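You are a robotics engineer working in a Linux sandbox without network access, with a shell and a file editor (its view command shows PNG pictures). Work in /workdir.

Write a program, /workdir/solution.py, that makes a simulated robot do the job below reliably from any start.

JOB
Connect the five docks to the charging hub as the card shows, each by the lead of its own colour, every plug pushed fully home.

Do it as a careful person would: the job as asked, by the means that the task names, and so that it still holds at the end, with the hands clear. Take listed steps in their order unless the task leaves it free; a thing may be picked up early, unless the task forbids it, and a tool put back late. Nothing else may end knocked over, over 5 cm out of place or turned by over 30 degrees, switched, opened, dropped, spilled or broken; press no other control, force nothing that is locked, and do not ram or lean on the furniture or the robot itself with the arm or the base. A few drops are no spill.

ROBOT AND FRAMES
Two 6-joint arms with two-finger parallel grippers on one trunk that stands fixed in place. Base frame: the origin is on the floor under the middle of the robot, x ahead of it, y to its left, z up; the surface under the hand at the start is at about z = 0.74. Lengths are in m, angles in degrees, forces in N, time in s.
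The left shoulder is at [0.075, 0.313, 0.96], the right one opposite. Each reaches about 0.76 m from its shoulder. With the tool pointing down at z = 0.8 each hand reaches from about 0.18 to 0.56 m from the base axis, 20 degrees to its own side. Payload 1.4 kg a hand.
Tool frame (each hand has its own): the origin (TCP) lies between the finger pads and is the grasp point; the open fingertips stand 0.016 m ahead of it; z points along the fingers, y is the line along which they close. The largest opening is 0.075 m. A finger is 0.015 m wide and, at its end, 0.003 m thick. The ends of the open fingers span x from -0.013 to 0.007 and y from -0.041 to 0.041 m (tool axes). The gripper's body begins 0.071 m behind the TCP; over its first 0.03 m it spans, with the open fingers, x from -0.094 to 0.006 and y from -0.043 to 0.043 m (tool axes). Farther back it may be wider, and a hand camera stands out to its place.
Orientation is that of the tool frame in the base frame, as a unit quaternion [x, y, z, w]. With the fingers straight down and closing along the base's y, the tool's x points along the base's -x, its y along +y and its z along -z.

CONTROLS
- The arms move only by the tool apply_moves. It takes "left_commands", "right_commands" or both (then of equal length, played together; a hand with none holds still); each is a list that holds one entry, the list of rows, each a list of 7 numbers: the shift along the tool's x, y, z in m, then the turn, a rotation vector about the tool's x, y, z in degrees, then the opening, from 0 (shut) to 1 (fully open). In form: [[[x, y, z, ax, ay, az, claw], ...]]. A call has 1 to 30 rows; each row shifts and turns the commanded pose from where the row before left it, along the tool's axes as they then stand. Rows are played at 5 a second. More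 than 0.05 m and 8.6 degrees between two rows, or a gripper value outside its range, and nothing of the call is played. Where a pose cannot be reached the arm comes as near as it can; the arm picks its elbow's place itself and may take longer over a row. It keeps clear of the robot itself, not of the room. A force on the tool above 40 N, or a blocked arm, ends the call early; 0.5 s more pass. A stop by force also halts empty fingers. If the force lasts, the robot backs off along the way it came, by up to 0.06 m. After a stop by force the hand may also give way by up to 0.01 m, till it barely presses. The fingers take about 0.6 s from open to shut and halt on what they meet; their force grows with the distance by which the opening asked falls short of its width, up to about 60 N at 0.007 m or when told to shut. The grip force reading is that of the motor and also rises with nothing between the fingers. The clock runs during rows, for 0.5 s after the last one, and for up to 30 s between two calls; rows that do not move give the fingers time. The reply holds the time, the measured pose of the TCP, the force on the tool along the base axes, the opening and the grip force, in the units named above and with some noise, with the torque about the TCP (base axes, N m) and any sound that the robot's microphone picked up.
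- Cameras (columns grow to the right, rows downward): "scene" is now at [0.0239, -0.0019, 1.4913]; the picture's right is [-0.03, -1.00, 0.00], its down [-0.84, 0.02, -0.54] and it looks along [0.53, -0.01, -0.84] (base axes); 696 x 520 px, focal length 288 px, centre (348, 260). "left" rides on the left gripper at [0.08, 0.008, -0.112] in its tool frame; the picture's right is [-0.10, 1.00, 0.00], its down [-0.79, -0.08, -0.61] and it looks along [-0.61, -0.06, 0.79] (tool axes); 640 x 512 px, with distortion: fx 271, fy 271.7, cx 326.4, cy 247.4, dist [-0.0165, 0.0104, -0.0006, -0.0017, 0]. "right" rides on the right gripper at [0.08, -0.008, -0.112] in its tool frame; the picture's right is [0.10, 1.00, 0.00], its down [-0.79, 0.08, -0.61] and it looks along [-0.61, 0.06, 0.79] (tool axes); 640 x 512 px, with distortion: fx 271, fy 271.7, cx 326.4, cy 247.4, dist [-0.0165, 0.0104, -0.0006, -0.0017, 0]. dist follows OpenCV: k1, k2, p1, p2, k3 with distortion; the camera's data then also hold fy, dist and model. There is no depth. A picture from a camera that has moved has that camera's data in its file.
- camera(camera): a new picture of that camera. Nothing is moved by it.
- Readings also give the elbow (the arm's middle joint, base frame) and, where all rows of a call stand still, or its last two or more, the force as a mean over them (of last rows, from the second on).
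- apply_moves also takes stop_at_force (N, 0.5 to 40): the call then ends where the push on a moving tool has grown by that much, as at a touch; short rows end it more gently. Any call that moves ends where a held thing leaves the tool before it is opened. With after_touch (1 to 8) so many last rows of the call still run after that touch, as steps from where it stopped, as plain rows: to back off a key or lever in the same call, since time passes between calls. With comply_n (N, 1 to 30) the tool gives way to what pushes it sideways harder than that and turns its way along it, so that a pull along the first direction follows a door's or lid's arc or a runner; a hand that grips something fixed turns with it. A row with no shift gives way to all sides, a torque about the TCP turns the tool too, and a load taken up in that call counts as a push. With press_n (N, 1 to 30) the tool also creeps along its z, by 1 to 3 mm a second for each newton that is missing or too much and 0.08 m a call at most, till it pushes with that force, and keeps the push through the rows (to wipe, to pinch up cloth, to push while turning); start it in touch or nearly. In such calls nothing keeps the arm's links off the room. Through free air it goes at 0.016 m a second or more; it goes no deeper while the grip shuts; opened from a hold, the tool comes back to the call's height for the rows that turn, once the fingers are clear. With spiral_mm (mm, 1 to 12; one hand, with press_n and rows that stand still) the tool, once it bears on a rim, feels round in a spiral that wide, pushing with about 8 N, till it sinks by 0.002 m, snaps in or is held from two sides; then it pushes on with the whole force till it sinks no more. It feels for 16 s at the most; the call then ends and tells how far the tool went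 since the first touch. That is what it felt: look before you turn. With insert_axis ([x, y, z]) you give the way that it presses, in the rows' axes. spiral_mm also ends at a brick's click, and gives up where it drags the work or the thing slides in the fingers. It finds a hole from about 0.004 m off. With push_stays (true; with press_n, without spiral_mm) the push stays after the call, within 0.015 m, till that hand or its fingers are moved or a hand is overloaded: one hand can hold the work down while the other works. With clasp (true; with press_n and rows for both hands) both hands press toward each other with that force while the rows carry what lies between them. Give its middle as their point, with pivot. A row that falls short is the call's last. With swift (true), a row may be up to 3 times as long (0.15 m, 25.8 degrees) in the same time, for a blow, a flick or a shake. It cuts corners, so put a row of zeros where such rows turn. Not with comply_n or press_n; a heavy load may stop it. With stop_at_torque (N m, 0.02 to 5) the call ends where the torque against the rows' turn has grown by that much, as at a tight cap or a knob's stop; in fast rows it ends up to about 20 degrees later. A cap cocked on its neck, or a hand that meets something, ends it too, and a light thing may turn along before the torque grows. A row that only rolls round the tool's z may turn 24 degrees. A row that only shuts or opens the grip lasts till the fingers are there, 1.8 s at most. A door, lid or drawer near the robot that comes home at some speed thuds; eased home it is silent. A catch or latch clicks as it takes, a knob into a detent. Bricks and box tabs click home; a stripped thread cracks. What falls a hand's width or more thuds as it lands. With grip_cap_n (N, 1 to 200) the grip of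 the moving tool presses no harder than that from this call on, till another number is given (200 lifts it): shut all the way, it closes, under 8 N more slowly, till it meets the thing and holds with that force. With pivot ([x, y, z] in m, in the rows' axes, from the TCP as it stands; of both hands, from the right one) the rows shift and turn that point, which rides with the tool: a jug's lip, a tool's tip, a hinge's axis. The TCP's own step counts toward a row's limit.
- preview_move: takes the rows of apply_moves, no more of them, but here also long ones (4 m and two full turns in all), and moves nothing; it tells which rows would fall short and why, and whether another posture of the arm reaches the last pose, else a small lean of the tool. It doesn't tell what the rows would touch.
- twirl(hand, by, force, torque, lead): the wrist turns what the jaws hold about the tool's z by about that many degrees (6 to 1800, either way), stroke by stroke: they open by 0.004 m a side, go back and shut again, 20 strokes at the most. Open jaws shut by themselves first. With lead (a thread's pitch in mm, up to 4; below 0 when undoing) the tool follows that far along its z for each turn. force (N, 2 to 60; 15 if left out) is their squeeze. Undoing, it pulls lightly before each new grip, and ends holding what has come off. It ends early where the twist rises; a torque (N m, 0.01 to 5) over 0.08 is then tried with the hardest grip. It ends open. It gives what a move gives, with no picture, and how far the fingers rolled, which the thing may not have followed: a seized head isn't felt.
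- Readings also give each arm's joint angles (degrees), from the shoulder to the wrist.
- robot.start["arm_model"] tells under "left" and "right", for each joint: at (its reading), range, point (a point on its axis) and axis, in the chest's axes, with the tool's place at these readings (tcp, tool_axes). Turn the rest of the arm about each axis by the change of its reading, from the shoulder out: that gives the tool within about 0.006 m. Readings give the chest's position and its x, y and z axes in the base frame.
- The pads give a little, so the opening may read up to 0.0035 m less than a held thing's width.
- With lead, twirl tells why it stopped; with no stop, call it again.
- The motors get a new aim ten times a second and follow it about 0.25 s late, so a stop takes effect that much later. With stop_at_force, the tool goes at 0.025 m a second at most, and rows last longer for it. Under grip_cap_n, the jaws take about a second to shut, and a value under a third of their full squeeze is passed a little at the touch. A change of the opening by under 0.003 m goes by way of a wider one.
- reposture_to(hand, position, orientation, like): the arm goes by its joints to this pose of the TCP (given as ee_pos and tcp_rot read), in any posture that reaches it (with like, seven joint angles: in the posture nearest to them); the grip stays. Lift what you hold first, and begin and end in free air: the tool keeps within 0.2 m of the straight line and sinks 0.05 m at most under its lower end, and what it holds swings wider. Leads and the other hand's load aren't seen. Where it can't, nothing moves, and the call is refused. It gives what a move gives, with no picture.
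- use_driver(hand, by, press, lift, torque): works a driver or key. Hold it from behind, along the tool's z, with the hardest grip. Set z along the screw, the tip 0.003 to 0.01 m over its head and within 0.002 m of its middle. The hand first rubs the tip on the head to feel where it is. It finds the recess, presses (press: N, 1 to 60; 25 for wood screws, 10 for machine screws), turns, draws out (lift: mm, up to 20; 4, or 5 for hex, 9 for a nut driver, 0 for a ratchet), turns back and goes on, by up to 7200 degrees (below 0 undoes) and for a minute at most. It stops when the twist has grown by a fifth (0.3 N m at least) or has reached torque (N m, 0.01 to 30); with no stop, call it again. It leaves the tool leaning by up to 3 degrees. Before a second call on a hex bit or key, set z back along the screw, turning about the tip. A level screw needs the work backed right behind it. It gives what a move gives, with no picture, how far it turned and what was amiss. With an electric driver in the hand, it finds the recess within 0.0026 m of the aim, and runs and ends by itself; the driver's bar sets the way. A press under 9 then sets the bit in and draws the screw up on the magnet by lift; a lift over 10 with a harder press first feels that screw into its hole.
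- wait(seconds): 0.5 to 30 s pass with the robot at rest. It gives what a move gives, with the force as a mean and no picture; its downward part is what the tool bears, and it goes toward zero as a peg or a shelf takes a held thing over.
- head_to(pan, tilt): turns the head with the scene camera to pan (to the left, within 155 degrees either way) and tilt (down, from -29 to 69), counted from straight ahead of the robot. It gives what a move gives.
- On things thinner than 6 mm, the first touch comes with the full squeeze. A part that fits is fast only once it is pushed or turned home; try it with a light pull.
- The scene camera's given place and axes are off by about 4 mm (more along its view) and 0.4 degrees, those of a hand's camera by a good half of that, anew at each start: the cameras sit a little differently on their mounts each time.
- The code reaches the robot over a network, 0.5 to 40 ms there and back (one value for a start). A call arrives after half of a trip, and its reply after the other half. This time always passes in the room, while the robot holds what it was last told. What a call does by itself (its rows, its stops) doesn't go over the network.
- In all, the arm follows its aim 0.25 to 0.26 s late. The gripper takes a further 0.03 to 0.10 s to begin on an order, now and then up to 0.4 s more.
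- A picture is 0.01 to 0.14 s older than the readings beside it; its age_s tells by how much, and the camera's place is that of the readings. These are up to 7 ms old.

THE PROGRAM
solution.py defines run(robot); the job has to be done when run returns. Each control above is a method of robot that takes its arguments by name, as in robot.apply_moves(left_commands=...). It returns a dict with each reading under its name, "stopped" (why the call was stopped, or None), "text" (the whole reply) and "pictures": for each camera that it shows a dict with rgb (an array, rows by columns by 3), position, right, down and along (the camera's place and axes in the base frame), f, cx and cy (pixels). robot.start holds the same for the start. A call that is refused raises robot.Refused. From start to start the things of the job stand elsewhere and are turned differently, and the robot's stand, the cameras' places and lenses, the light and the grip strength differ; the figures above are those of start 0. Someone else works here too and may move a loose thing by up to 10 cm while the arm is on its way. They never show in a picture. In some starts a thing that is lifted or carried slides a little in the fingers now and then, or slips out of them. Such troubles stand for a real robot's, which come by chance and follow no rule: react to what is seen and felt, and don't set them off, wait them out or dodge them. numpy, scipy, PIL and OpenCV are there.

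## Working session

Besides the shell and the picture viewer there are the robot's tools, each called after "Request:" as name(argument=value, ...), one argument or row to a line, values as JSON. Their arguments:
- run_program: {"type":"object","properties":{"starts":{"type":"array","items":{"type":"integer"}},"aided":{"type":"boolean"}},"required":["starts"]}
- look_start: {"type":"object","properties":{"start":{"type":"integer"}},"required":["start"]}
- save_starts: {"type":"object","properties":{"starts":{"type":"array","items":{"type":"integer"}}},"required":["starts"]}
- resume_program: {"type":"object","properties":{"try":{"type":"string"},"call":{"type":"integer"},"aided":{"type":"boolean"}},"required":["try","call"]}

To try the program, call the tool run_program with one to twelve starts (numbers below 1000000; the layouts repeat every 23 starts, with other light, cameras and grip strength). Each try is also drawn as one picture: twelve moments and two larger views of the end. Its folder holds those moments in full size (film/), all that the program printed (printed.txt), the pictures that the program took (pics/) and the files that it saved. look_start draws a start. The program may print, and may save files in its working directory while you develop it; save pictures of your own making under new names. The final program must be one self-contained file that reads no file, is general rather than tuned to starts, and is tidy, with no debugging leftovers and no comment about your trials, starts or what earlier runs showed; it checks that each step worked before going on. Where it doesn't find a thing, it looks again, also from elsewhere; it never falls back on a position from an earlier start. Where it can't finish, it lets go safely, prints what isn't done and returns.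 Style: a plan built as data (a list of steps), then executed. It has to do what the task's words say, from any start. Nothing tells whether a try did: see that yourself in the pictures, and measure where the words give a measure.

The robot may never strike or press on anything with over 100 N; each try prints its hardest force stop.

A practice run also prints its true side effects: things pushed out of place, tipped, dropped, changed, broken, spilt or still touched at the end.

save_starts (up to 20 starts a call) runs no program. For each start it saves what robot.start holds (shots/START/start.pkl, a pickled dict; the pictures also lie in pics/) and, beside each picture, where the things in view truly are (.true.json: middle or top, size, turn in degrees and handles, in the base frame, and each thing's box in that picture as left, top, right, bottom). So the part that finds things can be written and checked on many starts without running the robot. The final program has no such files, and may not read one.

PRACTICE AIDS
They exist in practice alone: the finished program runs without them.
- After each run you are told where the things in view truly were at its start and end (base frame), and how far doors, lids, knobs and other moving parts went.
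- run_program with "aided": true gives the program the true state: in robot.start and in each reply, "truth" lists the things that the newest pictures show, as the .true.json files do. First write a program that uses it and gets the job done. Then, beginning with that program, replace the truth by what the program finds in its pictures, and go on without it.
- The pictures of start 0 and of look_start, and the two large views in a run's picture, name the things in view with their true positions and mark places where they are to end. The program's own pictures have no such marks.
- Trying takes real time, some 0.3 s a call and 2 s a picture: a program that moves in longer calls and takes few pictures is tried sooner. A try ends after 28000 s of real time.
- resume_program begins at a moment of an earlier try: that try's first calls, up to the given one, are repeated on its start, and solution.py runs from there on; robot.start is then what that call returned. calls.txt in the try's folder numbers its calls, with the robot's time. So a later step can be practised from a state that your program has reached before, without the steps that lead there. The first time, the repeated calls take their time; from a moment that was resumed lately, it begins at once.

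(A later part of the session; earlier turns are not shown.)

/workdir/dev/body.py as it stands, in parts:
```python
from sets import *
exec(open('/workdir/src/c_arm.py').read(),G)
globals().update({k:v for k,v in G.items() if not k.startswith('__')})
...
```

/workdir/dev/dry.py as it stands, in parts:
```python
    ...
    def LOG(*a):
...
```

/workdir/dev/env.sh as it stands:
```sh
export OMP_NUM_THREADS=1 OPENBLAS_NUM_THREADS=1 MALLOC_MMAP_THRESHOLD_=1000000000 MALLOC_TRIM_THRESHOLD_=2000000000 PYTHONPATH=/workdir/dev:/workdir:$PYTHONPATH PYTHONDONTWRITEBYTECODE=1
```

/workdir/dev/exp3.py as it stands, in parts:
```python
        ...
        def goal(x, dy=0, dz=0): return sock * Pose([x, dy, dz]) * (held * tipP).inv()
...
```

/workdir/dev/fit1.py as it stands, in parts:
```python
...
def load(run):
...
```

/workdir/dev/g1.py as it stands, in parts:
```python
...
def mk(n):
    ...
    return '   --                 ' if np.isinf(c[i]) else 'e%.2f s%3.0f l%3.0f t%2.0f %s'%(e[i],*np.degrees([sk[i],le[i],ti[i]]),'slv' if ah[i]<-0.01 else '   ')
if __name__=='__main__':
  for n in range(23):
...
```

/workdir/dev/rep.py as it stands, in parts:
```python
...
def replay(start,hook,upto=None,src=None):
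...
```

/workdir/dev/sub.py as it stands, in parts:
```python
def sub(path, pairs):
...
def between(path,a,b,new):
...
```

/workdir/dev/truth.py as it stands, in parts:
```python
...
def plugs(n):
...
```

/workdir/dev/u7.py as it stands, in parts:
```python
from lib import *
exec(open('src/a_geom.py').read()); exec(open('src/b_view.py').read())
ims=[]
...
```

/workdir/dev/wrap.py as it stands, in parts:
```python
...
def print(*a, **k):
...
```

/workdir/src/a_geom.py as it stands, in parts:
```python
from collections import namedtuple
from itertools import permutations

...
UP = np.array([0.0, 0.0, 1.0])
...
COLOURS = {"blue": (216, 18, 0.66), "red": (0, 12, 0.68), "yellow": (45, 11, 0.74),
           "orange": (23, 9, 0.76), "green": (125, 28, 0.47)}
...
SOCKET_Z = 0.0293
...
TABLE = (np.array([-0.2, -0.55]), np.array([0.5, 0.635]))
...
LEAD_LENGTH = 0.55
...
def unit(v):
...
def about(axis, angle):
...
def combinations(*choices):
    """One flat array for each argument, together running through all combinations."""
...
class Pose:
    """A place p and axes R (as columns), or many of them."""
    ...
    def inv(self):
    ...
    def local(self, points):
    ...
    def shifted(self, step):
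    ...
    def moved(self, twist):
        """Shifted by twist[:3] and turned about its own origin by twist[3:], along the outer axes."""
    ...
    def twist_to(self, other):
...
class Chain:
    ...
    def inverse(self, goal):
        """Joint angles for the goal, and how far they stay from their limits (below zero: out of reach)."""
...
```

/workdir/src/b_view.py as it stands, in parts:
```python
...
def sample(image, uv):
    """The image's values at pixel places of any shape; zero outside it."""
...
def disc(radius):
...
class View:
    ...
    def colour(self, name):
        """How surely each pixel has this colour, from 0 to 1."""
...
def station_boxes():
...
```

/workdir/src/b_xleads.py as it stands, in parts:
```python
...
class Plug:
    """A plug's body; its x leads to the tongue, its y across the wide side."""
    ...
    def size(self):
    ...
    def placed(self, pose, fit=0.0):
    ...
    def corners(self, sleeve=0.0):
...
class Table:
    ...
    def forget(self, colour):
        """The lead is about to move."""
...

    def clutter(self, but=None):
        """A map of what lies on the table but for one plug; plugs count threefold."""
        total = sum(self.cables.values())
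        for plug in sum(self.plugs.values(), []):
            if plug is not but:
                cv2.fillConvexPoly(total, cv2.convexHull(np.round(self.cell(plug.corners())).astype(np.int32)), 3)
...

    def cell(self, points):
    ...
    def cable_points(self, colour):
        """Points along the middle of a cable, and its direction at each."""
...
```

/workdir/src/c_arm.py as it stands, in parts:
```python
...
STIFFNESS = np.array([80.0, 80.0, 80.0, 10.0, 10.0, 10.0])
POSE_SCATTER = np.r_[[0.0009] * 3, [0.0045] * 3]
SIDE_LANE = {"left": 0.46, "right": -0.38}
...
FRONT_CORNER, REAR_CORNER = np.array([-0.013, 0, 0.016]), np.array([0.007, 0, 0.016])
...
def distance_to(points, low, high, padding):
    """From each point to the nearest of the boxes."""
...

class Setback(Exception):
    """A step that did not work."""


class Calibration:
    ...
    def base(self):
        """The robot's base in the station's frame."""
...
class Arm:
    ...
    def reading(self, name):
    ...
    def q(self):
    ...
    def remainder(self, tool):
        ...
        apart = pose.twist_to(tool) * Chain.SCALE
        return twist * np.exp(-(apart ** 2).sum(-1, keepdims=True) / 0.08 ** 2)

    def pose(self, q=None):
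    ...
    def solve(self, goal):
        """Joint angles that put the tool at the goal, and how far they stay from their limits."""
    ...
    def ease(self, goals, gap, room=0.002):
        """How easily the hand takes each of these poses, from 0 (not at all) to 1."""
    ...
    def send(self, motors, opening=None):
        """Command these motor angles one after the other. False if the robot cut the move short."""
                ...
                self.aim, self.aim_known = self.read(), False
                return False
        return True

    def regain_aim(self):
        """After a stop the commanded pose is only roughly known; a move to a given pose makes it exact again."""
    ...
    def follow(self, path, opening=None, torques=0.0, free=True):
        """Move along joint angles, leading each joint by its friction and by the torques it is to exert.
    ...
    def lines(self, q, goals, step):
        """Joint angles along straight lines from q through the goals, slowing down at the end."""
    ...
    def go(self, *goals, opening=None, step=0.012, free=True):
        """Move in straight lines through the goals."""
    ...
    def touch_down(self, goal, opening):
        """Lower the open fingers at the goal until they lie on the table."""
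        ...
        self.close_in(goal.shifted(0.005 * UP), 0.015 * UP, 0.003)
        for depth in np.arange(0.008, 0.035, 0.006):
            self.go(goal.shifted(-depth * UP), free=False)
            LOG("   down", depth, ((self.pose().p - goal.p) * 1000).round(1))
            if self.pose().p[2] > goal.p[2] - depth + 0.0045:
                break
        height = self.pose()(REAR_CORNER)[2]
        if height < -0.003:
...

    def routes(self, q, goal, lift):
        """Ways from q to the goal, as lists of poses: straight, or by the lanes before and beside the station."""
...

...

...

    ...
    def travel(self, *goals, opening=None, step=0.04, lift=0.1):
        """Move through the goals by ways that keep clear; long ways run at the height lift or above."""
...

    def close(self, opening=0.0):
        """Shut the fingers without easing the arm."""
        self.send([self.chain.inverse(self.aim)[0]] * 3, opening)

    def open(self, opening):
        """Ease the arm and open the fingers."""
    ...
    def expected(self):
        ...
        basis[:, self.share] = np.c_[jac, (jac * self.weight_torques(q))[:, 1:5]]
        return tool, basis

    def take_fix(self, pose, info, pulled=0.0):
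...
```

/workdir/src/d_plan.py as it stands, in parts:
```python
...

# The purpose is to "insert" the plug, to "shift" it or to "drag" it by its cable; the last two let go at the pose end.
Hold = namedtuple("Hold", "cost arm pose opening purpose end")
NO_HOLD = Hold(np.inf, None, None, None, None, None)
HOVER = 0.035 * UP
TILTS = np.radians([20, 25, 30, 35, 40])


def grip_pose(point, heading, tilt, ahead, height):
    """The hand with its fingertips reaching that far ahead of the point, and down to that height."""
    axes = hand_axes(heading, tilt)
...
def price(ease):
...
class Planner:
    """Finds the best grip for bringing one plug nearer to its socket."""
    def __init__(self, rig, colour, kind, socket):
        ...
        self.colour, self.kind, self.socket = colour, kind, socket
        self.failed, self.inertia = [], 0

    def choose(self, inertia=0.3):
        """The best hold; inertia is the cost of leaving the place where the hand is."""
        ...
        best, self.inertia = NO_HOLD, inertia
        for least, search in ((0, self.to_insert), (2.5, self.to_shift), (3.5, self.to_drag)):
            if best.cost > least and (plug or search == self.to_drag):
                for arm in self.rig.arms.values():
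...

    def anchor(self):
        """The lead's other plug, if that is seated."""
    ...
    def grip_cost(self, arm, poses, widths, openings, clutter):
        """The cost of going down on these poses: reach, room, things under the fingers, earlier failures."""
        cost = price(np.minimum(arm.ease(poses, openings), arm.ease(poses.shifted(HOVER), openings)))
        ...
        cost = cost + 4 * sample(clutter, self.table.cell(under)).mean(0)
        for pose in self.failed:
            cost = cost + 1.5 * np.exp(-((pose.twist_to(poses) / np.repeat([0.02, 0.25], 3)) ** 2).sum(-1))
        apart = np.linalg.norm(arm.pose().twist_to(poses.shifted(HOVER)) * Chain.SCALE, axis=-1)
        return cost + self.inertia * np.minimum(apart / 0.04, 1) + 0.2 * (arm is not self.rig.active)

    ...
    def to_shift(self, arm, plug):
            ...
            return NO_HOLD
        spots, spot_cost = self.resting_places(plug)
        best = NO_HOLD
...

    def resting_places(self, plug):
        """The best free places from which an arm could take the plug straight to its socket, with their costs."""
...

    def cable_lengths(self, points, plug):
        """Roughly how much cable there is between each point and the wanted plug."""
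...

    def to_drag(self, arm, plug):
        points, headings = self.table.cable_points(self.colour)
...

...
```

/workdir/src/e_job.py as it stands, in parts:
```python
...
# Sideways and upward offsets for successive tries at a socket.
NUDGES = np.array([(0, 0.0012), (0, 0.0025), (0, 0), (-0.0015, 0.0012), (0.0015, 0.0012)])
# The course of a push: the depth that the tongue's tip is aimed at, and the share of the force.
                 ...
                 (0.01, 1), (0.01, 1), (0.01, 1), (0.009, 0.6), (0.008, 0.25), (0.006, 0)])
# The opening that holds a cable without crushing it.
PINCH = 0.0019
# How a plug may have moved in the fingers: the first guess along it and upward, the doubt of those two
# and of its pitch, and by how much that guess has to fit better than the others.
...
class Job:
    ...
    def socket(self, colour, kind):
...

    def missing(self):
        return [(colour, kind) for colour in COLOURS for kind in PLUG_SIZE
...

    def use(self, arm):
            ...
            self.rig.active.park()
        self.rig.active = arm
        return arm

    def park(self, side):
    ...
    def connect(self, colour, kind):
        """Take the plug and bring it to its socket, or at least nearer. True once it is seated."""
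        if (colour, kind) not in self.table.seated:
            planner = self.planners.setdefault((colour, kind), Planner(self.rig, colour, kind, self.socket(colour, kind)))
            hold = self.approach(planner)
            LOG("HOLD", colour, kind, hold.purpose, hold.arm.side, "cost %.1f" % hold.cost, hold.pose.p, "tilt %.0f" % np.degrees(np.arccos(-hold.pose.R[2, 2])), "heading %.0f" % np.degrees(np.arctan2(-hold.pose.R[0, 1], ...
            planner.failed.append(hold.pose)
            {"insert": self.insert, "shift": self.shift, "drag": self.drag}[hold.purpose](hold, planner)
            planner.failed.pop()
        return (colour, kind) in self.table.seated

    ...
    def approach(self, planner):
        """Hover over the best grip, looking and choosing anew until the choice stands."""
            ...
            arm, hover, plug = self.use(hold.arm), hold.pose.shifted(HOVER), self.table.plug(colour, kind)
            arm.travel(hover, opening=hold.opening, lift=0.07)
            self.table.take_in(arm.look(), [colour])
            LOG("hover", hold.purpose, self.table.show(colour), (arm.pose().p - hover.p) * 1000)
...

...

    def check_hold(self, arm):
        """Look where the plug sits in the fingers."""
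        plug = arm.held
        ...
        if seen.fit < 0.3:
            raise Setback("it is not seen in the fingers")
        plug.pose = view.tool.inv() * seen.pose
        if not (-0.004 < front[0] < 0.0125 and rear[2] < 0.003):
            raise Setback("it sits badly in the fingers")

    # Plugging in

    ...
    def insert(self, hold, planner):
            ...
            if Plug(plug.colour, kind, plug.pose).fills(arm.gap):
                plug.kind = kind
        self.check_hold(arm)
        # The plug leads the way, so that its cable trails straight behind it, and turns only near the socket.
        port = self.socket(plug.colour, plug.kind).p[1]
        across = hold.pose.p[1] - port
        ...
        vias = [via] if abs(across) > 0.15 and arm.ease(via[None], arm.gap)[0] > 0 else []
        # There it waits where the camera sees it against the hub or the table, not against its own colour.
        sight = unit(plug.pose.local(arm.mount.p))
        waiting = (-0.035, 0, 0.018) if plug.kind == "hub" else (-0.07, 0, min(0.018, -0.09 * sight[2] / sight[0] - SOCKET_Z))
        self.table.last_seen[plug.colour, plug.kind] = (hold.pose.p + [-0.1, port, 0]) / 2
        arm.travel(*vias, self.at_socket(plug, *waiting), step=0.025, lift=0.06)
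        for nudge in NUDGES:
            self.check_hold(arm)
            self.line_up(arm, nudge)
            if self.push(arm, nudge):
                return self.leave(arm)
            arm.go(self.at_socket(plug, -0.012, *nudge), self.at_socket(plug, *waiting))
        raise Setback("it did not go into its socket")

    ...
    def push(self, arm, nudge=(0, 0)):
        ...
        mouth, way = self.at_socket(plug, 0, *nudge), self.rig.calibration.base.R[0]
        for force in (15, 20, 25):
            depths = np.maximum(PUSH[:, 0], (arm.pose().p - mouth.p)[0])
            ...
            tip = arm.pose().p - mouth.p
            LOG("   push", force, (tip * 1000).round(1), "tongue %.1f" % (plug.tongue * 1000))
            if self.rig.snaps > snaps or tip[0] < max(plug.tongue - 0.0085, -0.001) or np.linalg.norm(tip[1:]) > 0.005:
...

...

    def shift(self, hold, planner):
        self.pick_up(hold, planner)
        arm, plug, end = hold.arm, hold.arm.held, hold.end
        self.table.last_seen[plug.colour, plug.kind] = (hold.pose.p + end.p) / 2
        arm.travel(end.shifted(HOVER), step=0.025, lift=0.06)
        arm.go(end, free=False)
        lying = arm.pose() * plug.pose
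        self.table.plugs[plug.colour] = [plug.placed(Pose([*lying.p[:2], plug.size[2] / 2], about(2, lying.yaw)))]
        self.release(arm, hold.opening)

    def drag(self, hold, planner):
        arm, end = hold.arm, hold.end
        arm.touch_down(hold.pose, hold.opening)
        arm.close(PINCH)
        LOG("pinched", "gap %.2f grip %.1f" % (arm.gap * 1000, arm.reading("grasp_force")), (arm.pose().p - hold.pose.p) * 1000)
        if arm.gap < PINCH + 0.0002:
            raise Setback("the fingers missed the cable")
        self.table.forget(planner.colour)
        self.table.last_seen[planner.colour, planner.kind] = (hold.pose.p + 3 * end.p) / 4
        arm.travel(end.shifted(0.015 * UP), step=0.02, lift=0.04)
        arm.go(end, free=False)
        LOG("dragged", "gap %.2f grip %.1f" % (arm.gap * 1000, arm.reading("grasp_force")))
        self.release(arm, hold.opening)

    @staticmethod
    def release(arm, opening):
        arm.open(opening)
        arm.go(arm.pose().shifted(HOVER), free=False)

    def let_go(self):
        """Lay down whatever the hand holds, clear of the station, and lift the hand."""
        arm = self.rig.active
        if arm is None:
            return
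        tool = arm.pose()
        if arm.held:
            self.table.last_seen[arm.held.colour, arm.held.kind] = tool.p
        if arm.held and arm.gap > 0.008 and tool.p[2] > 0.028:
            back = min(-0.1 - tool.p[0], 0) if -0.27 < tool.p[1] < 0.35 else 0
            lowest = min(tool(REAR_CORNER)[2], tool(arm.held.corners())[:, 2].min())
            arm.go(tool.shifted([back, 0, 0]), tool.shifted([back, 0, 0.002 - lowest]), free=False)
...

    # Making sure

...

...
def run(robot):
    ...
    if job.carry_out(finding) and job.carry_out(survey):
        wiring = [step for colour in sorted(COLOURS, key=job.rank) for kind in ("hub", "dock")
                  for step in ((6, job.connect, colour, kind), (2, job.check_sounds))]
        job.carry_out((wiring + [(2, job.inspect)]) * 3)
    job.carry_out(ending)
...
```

View /workdir/dev/v.png

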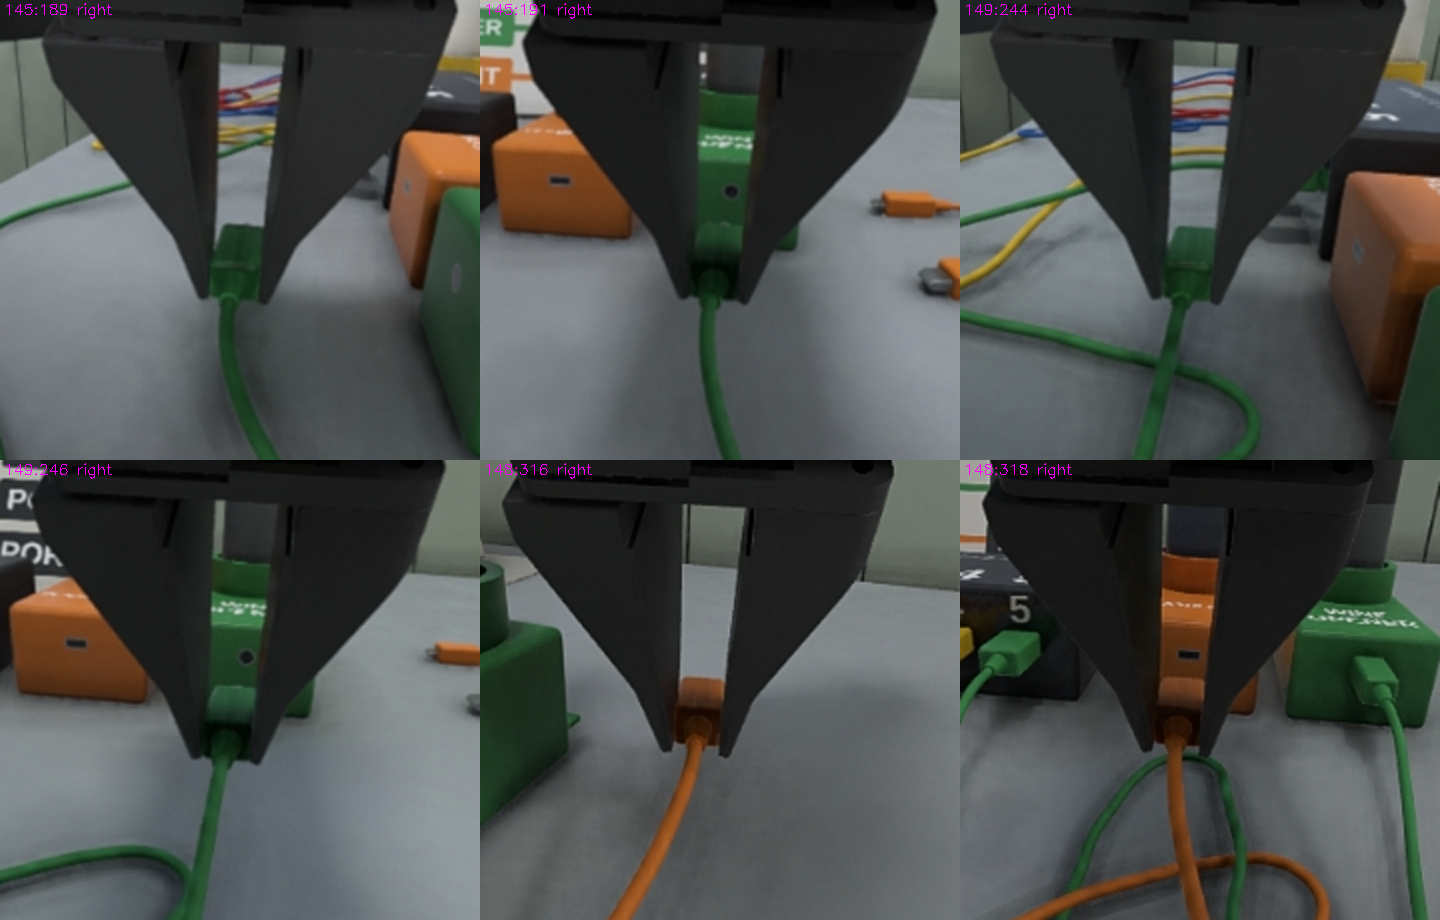

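```bash
cd /workdir; . dev/env.sh; mkdir -p old/v13; cp src/*.py old/v13/; python - <<'E'
import sys; sys.path.insert(0,'dev')
from sub import *
sub('src/c_arm.py',[
('''POSE_SCATTER =''','''# Beyond the station's front the hand stays above what the calibration gives, by this slope.
RISE = 0.025
POSE_SCATTER ='''),
('''class Setback(''','''def rise(tool):
    return np.multiply.outer(RISE * np.maximum(tool.p[..., 0], 0), np.r_[UP, 0, 0, 0])


class Setback('''),
('''        return twist * np.exp(-(apart ** 2).sum(-1, keepdims=True) / 0.08 ** 2)''',
 '''        return rise(tool) + twist * np.exp(-(apart ** 2).sum(-1, keepdims=True) / 0.08 ** 2)'''),
('''        return tool, basis
''','''        return tool.moved(rise(tool)), basis
'''),
('''        for depth in np.arange(0.008, 0.035, 0.006):
            self.go(goal.shifted(-depth * UP), free=False)
            LOG("   down", depth, ((self.pose().p - goal.p) * 1000).round(1))
            if self.pose().p[2] > goal.p[2] - depth + 0.0045:
                break
''','''        for depth in (0.004, 0.007, 0.011, 0.016, 0.022, 0.03):
            self.go(goal.shifted(-depth * UP), step=0.005, free=False)
            LOG("   down", depth, ((self.pose().p - goal.p) * 1000).round(1), self.reading("contact_force"))
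            if self.reading("contact_force")[2] > 3.5 or self.pose().p[2] > goal.p[2] - depth + 0.006:
                break
'''),
('''    def routes(self''','''    def slide(self, goal, force=5.0):
        """Draw the fingertips over the table to the goal, pressing down lightly."""
        path = self.lines(self.q, [goal.shifted(-0.002 * UP)], 0.012)
        self.follow(path, torques=-force * self.chain.forward(path)[1][:, 2], free=False)

    def routes(self'''),
('''    def close(self, opening=0.0):
        """Shut the fingers without easing the arm."""
        self.send([self.chain.inverse(self.aim)[0]] * 3, opening)
''','''    def close(self):
        """Shut the fingers without easing the arm; a stop halts them, so they may need a second order."""
        for _ in range(2):
            if self.send([self.chain.inverse(self.aim)[0]] * 3, 0):
                return
'''),
])
sub('src/d_plan.py',[
('''# The purpose is to "insert" the plug, to "shift" it or to "drag" it by its cable; the last two let go at the pose end.''',
 '''# The purpose is to "insert" the plug, to "shift" it or to "rake" it nearer by its cable; the last two stop at the pose end.'''),
('''TILTS = np.radians([20, 25, 30, 35, 40])
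''','''TILTS = np.radians([20, 25, 30, 35, 40])
# Where a plug is easy to take: before the station and on either side of it.
EASY_GROUND = (np.array([[-0.14, -0.44, -1], [-0.14, 0.42, -1], [-0.14, -0.44, -1]]),
               np.array([[-0.08, 0.51, 1], [0.04, 0.51, 1], [0.04, -0.33, 1]]), 0)
'''),
('(3.5, self.to_drag)','(2.5, self.to_rake)'),('search == self.to_drag','search == self.to_rake'),
('''        for pose in self.failed:
            cost = cost + 1.5 * np.exp(-((pose.twist_to(poses) / np.repeat([0.02, 0.25], 3)) ** 2).sum(-1))
''','''        for pose in self.tried:
            cost = cost + 1.5 * np.exp(-((pose.twist_to(poses) / np.repeat([0.02, 0.4], 3)) ** 2).sum(-1))
'''),
('self.failed, self.inertia','self.tried, self.inertia'),('earlier failures','earlier tries'),
])
between('src/d_plan.py','        spots, spot_cost = self.resting_places(plug)','    def resting_places','''        spots, best = self.resting_places(plug), NO_HOLD
        for i in np.argsort(costs)[:min(5, np.isfinite(costs).sum())]:
            heading = np.arctan2(-poses[i].R[0, 1], poses[i].R[1, 1])
            heading += np.pi * (np.cos(heading - plug.pose.yaw) < 0)
            grip = Pose(plug.pose.p, about(2, heading)).inv() * poses[i]
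            cost, end = self.laying(arm, grip, openings[i], plug.on_side, *spots)
            if costs[i] + cost < best.cost:
                best = Hold(costs[i] + cost, arm, poses[i], openings[i], "shift", end)
        return best

    @staticmethod
    def laying(arm, grip, opening, on_side, spots, spot_cost):
        """The cost of laying a plug flat on the best of the spots, and the hand's pose for it.

        The grip is the hand's pose in an upright frame at the plug; a plug held on its side is rolled over."""
        least, best = np.inf, None
        for roll, height in [(roll, height) for roll in (-1, 1) for height in (0.008, 0.02)] if on_side else [(0, 0.001)]:
            ends = (spots * Pose(R=about(0, roll)) * grip).shifted(height * UP)
            cost = spot_cost + 20 * height + price(np.minimum(arm.ease(ends, opening), arm.ease(ends.shifted(HOVER), opening)))
            if len(cost) and cost.min() < least:
                least, best = cost.min(), ends[cost.argmin()]
        return least, best

''')
between('src/d_plan.py','    def to_drag(',None,'''    def strokes(self, plug):
        """The best strokes across the cable for drawing the plug to easy ground: starts, ends and costs."""
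        points, headings = self.table.cable_points(self.colour)
        lengths = self.cable_lengths(points, plug)
        i, angle, run = combinations(np.arange(len(points)), np.radians(np.arange(0, 360, 20)), (0.05, 0.08, 0.12, 0.17, 0.23, 0.3))
        way = about(2, angle)[..., 0]
        starts, ends = points[i] - 0.015 * way, points[i] + run[:, None] * way
        now = plug.pose.p * [1, 1, 0] if plug else points[lengths.argmin()]
        trail = np.linalg.norm(now - ends, axis=1)
        drawn = np.maximum(trail - lengths[i] - 0.03, 0)
        keep = ((np.abs(np.sin(angle - headings[i])) > 0.7) & (drawn > 0.02)
                & ((ends[:, :2] > TABLE[0] + 0.045) & (ends[:, :2] < TABLE[1] - 0.045)).all(1))
        if self.anchor():
            before, after = (np.linalg.norm(places - self.anchor().pose.p, axis=1) for places in (points[i], ends))
            keep &= (before > 0.1) & (after < np.maximum(LEAD_LENGTH - lengths[i] - 0.08, before))
        starts, ends, drawn, length = starts[keep], ends[keep], drawn[keep, None], lengths[i[keep]]
        course = now + np.linspace(0.3, 1, 6)[:, None, None] * drawn * unit(ends - now)
        low, high = np.moveaxis(np.array(list(station_boxes().values())), 1, 0)
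        clutter, shares = self.table.clutter(but=plug), np.linspace(0, 1, 40)[:, None, None]
        others = cv2.dilate(self.table.clutter(lead=self.colour), disc(3))
        cost = (20 * np.maximum(distance_to(course[-1], *EASY_GROUND), 0) + 3 * length + 0.02 / drawn[:, 0]
                + 40 * np.maximum(0.015 - distance_to(course, low, high, 0).min(0), 0)
                + 3 * sample(cv2.GaussianBlur(others, (0, 0), 6), self.table.cell(course[-1]))
                + 3 * sample(cv2.GaussianBlur(clutter, (0, 0), 2.5), self.table.cell(starts))
                + np.linalg.norm(ends - starts, axis=1) * (1 + 40 * sample(others, self.table.cell(starts + shares * (ends - starts))).mean(0)))
        best = np.argsort(cost)[:1500]
        return starts[best], ends[best], cost[best]

    def to_rake(self, arm, plug):
        """The shut fingers come down beyond the cable and draw it over the table."""
        if len(self.table.cable_points(self.colour)[0]) < 3:
            return NO_HOLD
        starts, ends, costs = self.strokes(plug)
        way, shoulder = unit(ends - starts), self.rig.calibration.base(arm.chain.points[0])

        def hands(places, turn, tilt):
            heading = np.arctan2(*(places - shoulder).T[1::-1]) + turn
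            forward = (about(2, heading)[..., 0] * way[i]).sum(1)
            return grip_pose(places, heading, tilt, 0.02 * np.cos(tilt), 0.0), np.where(forward < 0.3, 0.3 * forward, np.inf)

        reached = np.linalg.norm((starts - shoulder)[:, :2], axis=1) < 0.66
        i, turn, tilt = combinations(np.nonzero(reached)[0][:300], np.radians([-35, 0, 35]), np.radians([20, 35, 48]))
        if not len(i):
            return NO_HOLD
        first, first_cost = hands(starts[i], turn, tilt)
        last, last_cost = hands(ends[i], turn, tilt)
        shut = np.zeros(len(i))
        first_cost = (first_cost + self.grip_cost(arm, first, shut, shut, 0 * self.table.clutter())).reshape(-1, 9)
        last_cost = (last_cost + price(np.minimum(arm.ease(last, 0), arm.ease(last.shifted(HOVER), 0))) + 0.2 * np.abs(turn)).reshape(-1, 9)
        total = costs[i[::9]] + first_cost.min(1) + last_cost.min(1) + 0.6
        for k in np.argsort(total)[:min(30, np.isfinite(total).sum())]:
            start, end = first[9 * k + first_cost[k].argmin()], last[9 * k + last_cost[k].argmin()]
            path = arm.pose(arm.lines(arm.solve(start)[0], [end], 0.02))
            if arm.ease(path, 0, room=0.006).min() > 0:
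                return Hold(total[k], arm, start, 0.0, "rake", end)
        return NO_HOLD
''')
sub('src/b_xleads.py',[
('''    def clutter(self, but=None):
        """A map of what lies on the table but for one plug; plugs count threefold."""
        total = sum(self.cables.values())
        for plug in sum(self.plugs.values(), []):
            if plug is not but:''','''    def clutter(self, but=None, lead=None):
        """A map of what lies on the table, but for one plug or one whole lead; plugs count threefold."""
        total = sum(cable for colour, cable in self.cables.items() if colour != lead)
        for plug in sum(self.plugs.values(), []):
            if plug is not but and plug.colour != lead:''')])
sub('src/e_job.py',[
('''NUDGES = np.array([(0, 0.0012), (0, 0.0025), (0, 0), (-0.0015, 0.0012), (0.0015, 0.0012)])''',
 '''NUDGES = np.array([(0, 0.0012), (0, 0.002), (0, 0), (0.0012, 0.0012), (-0.0012, 0.0012)])'''),
('''# The opening that holds a cable without crushing it.
PINCH = 0.0019
''',''),
('''        if (colour, kind) not in self.table.seated:
            planner = self.planners.setdefault((colour, kind), Planner(self.rig, colour, kind, self.socket(colour, kind)))
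            hold = self.approach(planner)
''','''        self.check_sounds()
        if (colour, kind) not in self.table.seated:
            planner = self.planner(colour, kind)
            hold = self.approach(planner)
'''),
('''            planner.failed.append(hold.pose)
            {"insert": self.insert, "shift": self.shift, "drag": self.drag}[hold.purpose](hold, planner)
            planner.failed.pop()
''','''            planner.tried.append(hold.pose)
            {"insert": self.insert, "shift": self.shift, "rake": self.rake}[hold.purpose](hold, planner)
'''),
('''    def missing(self):''','''    def planner(self, colour, kind):
        return self.planners.setdefault((colour, kind), Planner(self.rig, colour, kind, self.socket(colour, kind)))

    def missing(self):'''),
('''        self.rig.active = arm
        return arm''','''        self.rig.active = arm
        arm.regain_aim()
        return arm'''),
('''            arm.travel(hover, opening=hold.opening, lift=0.07)
''','''            planner.tried.append(hold.pose)
            arm.travel(hover, opening=hold.opening, lift=0.07)
            planner.tried.pop()
'''),
('''    def check_hold(self, arm):
        """Look where the plug sits in the fingers."""''','''    def check_hold(self, arm):
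        """Look where the plug sits in the fingers. False if the picture does not tell."""'''),
('''            raise Setback("it is not seen in the fingers")
''','''            return False
'''),
('''            raise Setback("it sits badly in the fingers")
''','''            raise Setback("it sits badly in the fingers")
        return True
'''),
('''                plug.kind = kind
        self.check_hold(arm)
''','''                plug.kind = kind
        if not self.check_hold(arm):
            raise Setback("it is not seen in the fingers")
'''),
('''        # There it waits where the camera sees it against the hub or the table, not against its own colour.
        sight = unit(plug.pose.local(arm.mount.p))
        waiting = (-0.035, 0, 0.018) if plug.kind == "hub" else (-0.07, 0, min(0.018, -0.09 * sight[2] / sight[0] - SOCKET_Z))
''','''        # There it waits where the camera does not see it against its own colour.
        waiting = (-0.035, 0, 0.018) if plug.kind == "hub" else (-0.05, -0.05 * np.sign(port), 0.02)
'''),
('''        for nudge in NUDGES:
            self.check_hold(arm)
            self.line_up(arm, nudge)
            if self.push(arm, nudge):
                return self.leave(arm)
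''','''        # An arm that reaches across drifts sideways as it pushes; the aim allows for that.
        drift = np.array([0.003 * np.sin(arm.q[0]) ** 3, 0])
        for offset in NUDGES:
            nudge = offset - drift
            self.check_hold(arm)
            self.line_up(arm, nudge)
            if self.push(arm, nudge):
                return self.leave(arm)
            drift = 0.6 * drift + 0.25 * np.clip((arm.pose().p - self.at_socket(plug, 0, *nudge).p)[1:], -0.004, 0.004)
'''),
('for force in (15, 20, 25):','for force in (15, 19, 22):'),
('''LOG("   push", force, (tip * 1000).round(1),''','''LOG("   push", force, (tip * 1000).round(1), (np.array(nudge) * 1000).round(1),'''),
('''        wiring = [step for colour in sorted(COLOURS, key=job.rank) for kind in ("hub", "dock")
                  for step in ((6, job.connect, colour, kind), (2, job.check_sounds))]
''','''        wiring = [(7, job.connect, colour, kind) for colour in sorted(COLOURS, key=job.rank) for kind in ("hub", "dock")]
'''),
])
between('src/e_job.py','    def shift(self','    # Making sure','''    def shift(self, hold, planner):
        self.pick_up(hold, planner)
        self.lay_down(hold.arm, hold.end, hold.opening)

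    def lay_down(self, arm, end, opening):
        plug = arm.held
        self.table.last_seen[plug.colour, plug.kind] = (arm.pose().p + end.p) / 2
        arm.travel(end.shifted(HOVER), step=0.025, lift=0.06)
        arm.go(end, free=False)
        lying = arm.pose() * plug.pose
        self.table.plugs[plug.colour] = [plug.placed(Pose([*lying.p[:2], plug.size[2] / 2], about(2, lying.yaw)))]
        self.release(arm, opening)

    def rake(self, hold, planner):
        arm = hold.arm
        arm.touch_down(hold.pose, 0)
        self.table.forget(planner.colour)
        self.table.last_seen[planner.colour, planner.kind] = (hold.pose.p + 3 * hold.end.p) / 4
        arm.slide(hold.end)
        LOG("raked", (arm.pose().p - hold.end.p) * 1000, arm.reading("contact_force"))
        arm.go(arm.pose().shifted(HOVER), free=False)

    @staticmethod
    def release(arm, opening):
        arm.open(opening)
        arm.go(arm.pose().shifted(HOVER), free=False)

    def put_aside(self, arm):
        """Lay the held plug where it can be taken anew."""
        plug, lying = arm.held, arm.pose() * arm.held.pose
        planner = self.planner(plug.colour, plug.kind)
        on_side = abs(arm.gap + 0.0005 - plug.size[2]) < 0.0008
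        spots = planner.resting_places(plug.placed(Pose([*lying.p[:2], plug.size[1 if on_side else 2] / 2], about(2, lying.yaw))))
        _, end = planner.laying(arm, plug.pose.inv(), arm.gap + 0.012, on_side, *spots)
        LOG("aside", on_side, end and end.p)
        if end:
            if lying.p[0] > -0.04 and -0.27 < lying.p[1] < 0.35:
                arm.go(arm.pose().shifted([-0.02, 0, 0]), free=False)
            self.lay_down(arm, end, arm.gap + 0.012)

    def let_go(self):
        """Lay down whatever the hand holds, clear of the station, and lift the hand."""
        arm = self.rig.active
        if arm is None:
            return
        if arm.held and arm.gap > 0.008:
            with suppress(Setback):
                self.put_aside(arm)
        tool = arm.pose()
        if arm.held:
            self.table.last_seen[arm.held.colour, arm.held.kind] = tool.p
        if arm.held and arm.gap > 0.008 and tool.p[2] > 0.028:
            back = min(-0.1 - tool.p[0], 0) if -0.27 < tool.p[1] < 0.35 else 0
            lowest = min(tool(REAR_CORNER)[2], tool(arm.held.corners())[:, 2].min())
            arm.go(tool.shifted([back, 0, 0]), tool.shifted([back, 0, 0.002 - lowest]), free=False)
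        if arm.held or arm.pose().p[2] < 0.045:
            self.release(arm, max(arm.opening, arm.gap + 0.01))
        arm.regain_aim()

''')
sub('src/a_geom.py',[('from itertools import','from contextlib import suppress\nfrom itertools import')])
E
cat dev/dry.py | head -60; cat dev/lib.py; cat dev/rep.py | head -40
```

```text
# kinematic stand-in: perfect motion, truth instead of pictures
from lib import *
import truth, sys, time, traceback
def dry(n,verbose=False):
    G={}; exec(''.join(open(f).read() for f in sorted(glob.glob('/workdir/src/*.py'))),G); g=type('g',(),G)
    Pose,rot,about,Rotation=G['Pose'],G['rot'],G['about'],G['Rotation']
    log=[]
    def LOG(*a):
        if verbose: print('[%.0f]'%F.clock,*a)
        if a[0]=='HOLD': log.append(a[1][0]+a[2][0]+':'+a[3][0]+a[4][0].upper()+a[5][5:])
    G['LOG']=LOG; G['print']=lambda *a:(('<<'+' '.join(a)+'>>') in log or log.append('<<'+' '.join(a)+'>>'),verbose and print(*a))
    o=truth.origin(n); P=truth.plugs(n)
    for c in G['COLOURS']:
        s=1 if c in('blue','red','yellow') else -1
        if (c,'hub') not in P: P[c,'hub']=((P[c,'dock'][0]-[0.085,0,0],P[c,'dock'][1]) if (c,'dock') in P else (np.array([0.15,0.38*s,0.006]),-1.57*s))
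        if (c,'dock') not in P: P[c,'dock']=(P[c,'hub'][0]+[0.085,0,0],P[c,'hub'][1])
    W={k:Pose([*p[:2],0.0058],about(2,y)) for k,(p,y) in P.items()}
    class Fake:
        class Refused(Exception): pass
        def __init__(s):
            s.start=pickle.load(open(f'/workdir/shots/{n}/start.pkl','rb')); s.state=dict(s.start); s.clock=0; s.hold=None; s.rows=0; s.calls=0; s.pinch=None
            s.ch={k:G['Chain'](s.start['arm_model'][k],Pose(s.start['chest position'],np.array(s.start['chest axes']).T)) for k in('left','right')}
        def apply_moves(s,**kw):
            st=s.state=dict(s.state); st['stopped']=None; st['text']=''
            for k in('left','right'):
                if k+'_commands' not in kw: continue
                arm=job.rig.arms[k]
                for r in kw[k+'_commands'][0]:
                    assert np.linalg.norm(r[:3])<=0.05 and np.linalg.norm(r[3:6])<=8.6
                s.clock+=0.5+0.2*len(kw[k+'_commands'][0]); s.calls+=1; assert s.clock<1000
                T=getattr(arm,'want',None); 
                if T is None: T=arm.aim
                st[k+'_ee_pos']=list(T.p); st[k+'_tcp_rot']=list(Rotation.from_matrix(T.R).as_quat())
                job.rig.state=st; gap=r[6]*0.075
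                if job.table:
                    tool=arm.pose()
                    if gap<0.001 and s.hold is None and tool.p[2]<0.05:
                        for key,w in W.items():
                            if np.linalg.norm(w.p-tool([0,0,0.012]))<0.015: s.hold=(k,key,tool.inv()*w)
                        if s.hold is None and gap>0: 
                            if s.pinch is None: s.pinch=tool.p
                            gap=0.002
                    if s.hold and s.hold[0]==k:
                        key=s.hold[1]; W[key]=tool*s.hold[2]
                        if gap>0.001:
                            s.hold=None
                            if W[key].p[2]<0.015: W[key]=Pose([*W[key].p[:2],0.0058],about(2,W[key].yaw))
                        else:
                            gap=G['PLUG_SIZE'][key[1]][1]-0.0005
                            if abs(W[key].p[0]+0.0137)<0.002 and W[key].p[2]>0.02: st['text']='heard: snap'
                    if s.pinch is not None and gap>0.003:
                        key=(s.colour,'dock' if (s.colour,'hub') in job.table.seated else 'hub'); W[key]=W[key].shifted((tool.p-s.pinch)*[1,1,0]); s.pinch=None
                st[k+'_finger_gap']=gap
            return st
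        def head_to(s,**kw): return dict(s.state,text='',stopped=None)
        def camera(s,camera): return dict(pictures=s.start['pictures'],text='',stopped=None)
    F=Fake(); Arm,Job,Table=G['Arm'],G['Job'],G['Table']
    fol=Arm.follow
    def follow(self,path,opening=None,torques=0.0,free=True):
        self.want=self.chain.forward(path[-1]-self.bend(path[-1]))[0]
import pickle, numpy as np, json, cv2
np.set_printoptions(linewidth=220, suppress=True, precision=4)
def load_calls(run):
    f=open(run+'/calls.pkl','rb'); start=pickle.load(f); out=[]
    while True:
        try: out.append(pickle.load(f))
        except EOFError: break
    return start,out
def load_pic(path):
    d=json.load(open(path[:-4]+'.json')); d['rgb']=cv2.imread(path)[...,::-1].copy(); return d

import glob, os
class Replay:
    """Returns the recorded replies in order, whatever is asked."""
    class Refused(Exception): pass
    class End(BaseException): pass
    def __init__(s, run, upto=None):
        s.start, s.calls = load_calls(run); s.i = 0; s.upto = upto
        s.files = [f for f in sorted(glob.glob(run+'/pics/*.png'), key=lambda f:int(os.path.basename(f).split('_')[0])) if not os.path.basename(f).startswith('000_')]
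        s.k = 0; s.last_file = None
        if 'truth' in s.start: s.truth = {t['name']: t for t in s.start['truth']}
    def __getattr__(s, name):
        if name.startswith('_') or name == 'truth': raise AttributeError(name)
        def f(**kw):
            if s.i >= len(s.calls) or (s.upto and s.i >= s.upto): raise Replay.End()
            n, _, r = s.calls[s.i]; s.i += 1
            if n != name: print('replay differs at', s.i, n, name); raise Replay.End()
            r = dict(r); r['pictures'] = {k: dict(p) for k, p in r['pictures'].items()}
            for k, p in r['pictures'].items():
                s.last_file = s.files[s.k]; s.k += 1
                p['rgb'] = cv2.imread(s.last_file)[..., ::-1].copy()
            if r.get('truth'): s.truth = {t['name']: t for t in r['truth']}
            return r
        return f
# replay a run with its own solution.py; hooks given by the importing script
from lib import *
def replay(start,hook,upto=None,src=None):
    run=sorted(glob.glob('/workdir/runs/*_start%s'%start))[-1]
    G={}; exec(open(src or run+'/solution.py').read().split('import pickle as _pickle')[0].split('def _exp(')[0],G); G['LOG']=lambda *a:None; G['print']=lambda *a:None; G['Table'].show=lambda s,o=None:''
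    R=Replay(run,upto); G['R']=R; hook(G,R)
    try: G['run'](R)
    except Replay.End: pass
    return G
```

```bash
cd /workdir; . dev/env.sh; cat > dev/r0.py <<'E'
# capture tables at drags of old runs
from rep import *
import sys
out=[]
for s,upto in ((138,150),(139,135),(140,182),(142,240),(143,290),(146,302),(147,178),(148,100)):
    def hook(G,R):
        J=G['Job']; old=J.drag
        def drag(self,hold,planner):
            t=self.table; pl=lambda p:(p.colour,p.kind,p.pose.p,p.pose.R)
            out.append(dict(s=s,call=R.i,colour=planner.colour,kind=planner.kind,cables={k:v.copy() for k,v in t.cables.items()},plugs=[pl(p) for p in sum(t.plugs.values(),[])],seated=[pl(p) for p in t.seated.values()],socket=planner.socket.p))
            return old(self,hold,planner)
        J.drag=drag
    replay(s,hook,upto); print(s,len(out),flush=True)
pickle.dump(out,open('/workdir/dev/drags.pkl','wb'))
E
cd dev; time python r0.py
```

```text
138 1
139 2
140 8
142 13
143 26
146 28
147 29
148 30
real	9m31.070s
user	9m13.410s
sys	0m4.665s
```

```bash
cd /workdir; . dev/env.sh; cat > dev/r1.py <<'E'
from g1 import *
import sys,time
D=pickle.load(open('/workdir/dev/drags.pkl','rb'))
BGR=dict(blue=(255,80,0),red=(0,0,230),yellow=(0,200,230),orange=(0,120,255),green=(0,160,0))
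def draw(t,hold=None,title=''):
    im=np.full(t.cells.shape[:2]+(3,),235.)
    for c,m in t.cables.items(): im=im*(1-m[...,None])+m[...,None]*np.array(BGR[c])
    im=im.astype(np.uint8); px=lambda p:np.round(t.cell(np.array(p))).astype(np.int32)
    for c,(lo,hi) in station_boxes().items(): cv2.rectangle(im,tuple(map(int,px(lo))),tuple(map(int,px(hi))),BGR.get(c,(0,0,0)),1)
    for p in sum(t.plugs.values(),[])+list(t.seated.values()): cv2.fillConvexPoly(im,cv2.convexHull(px(p.corners())),BGR[p.colour]); cv2.circle(im,tuple(map(int,px(p.pose([0.017,0,0])))),2,(0,0,0),-1)
    if hold and hold.purpose:
        a=hold.pose(REAR_CORNER); b=hold.end(REAR_CORNER) if hold.end else a
        cv2.arrowedLine(im,tuple(map(int,px(a))),tuple(map(int,px(b))),(200,0,200),1,tipLength=0.1)
    im=np.ascontiguousarray(im[:280][::-1,::-1]); cv2.putText(im,title,(3,14),0,0.45,(0,0,0),1); return im
if __name__=='__main__':
  ims=[]
  for k in map(int,sys.argv[1:]):
    d=D[k]; rig=mk(d['s']); t=rig.table; t.cables=d['cables']
    for c,kind,p,R in d['plugs']: t.plugs[c].append(Plug(c,kind,Pose(p,R)))
    for c,kind,p,R in d['seated']: t.seated[c,kind]=Plug(c,kind,Pose(p,R))
    pl=Planner(rig,d['colour'],d['kind'],Pose(d['socket'])); t0=time.time()
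    h=min((pl.to_rake(a,t.plug(d['colour'],d['kind'])) for a in rig.arms.values()),key=lambda h:h.cost); t1=time.time()-t0
    hh=pl.choose(0)
    ti=lambda P:'t%.0f h%.0f'%(np.degrees(np.arccos(-P.R[2,2])),np.degrees(np.arctan2(-P.R[0,1],P.R[1,1])))
    title='%d %d:%d %s%s c%.1f '%(k,d['s'],d['call'],d['colour'][0],d['kind'][0],h.cost)+(ti(h.pose)+' > '+ti(h.end) if h.purpose else '')+' | %s %.1f  %.1fs'%(hh.purpose,hh.cost,t1)
    ims.append(draw(t,h,title))
  while len(ims)%3: ims.append(0*ims[0])
  cv2.imwrite('/workdir/dev/v.png',np.vstack([np.hstack(ims[i:i+3]) for i in range(0,len(ims),3)]))
E
cd dev; time python r1.py 0 1 2 5 7 8 9 11 13 15 19 25 26 27 29
```

```text
real	0m36.857s
user	0m33.838s
sys	0m0.992s
```

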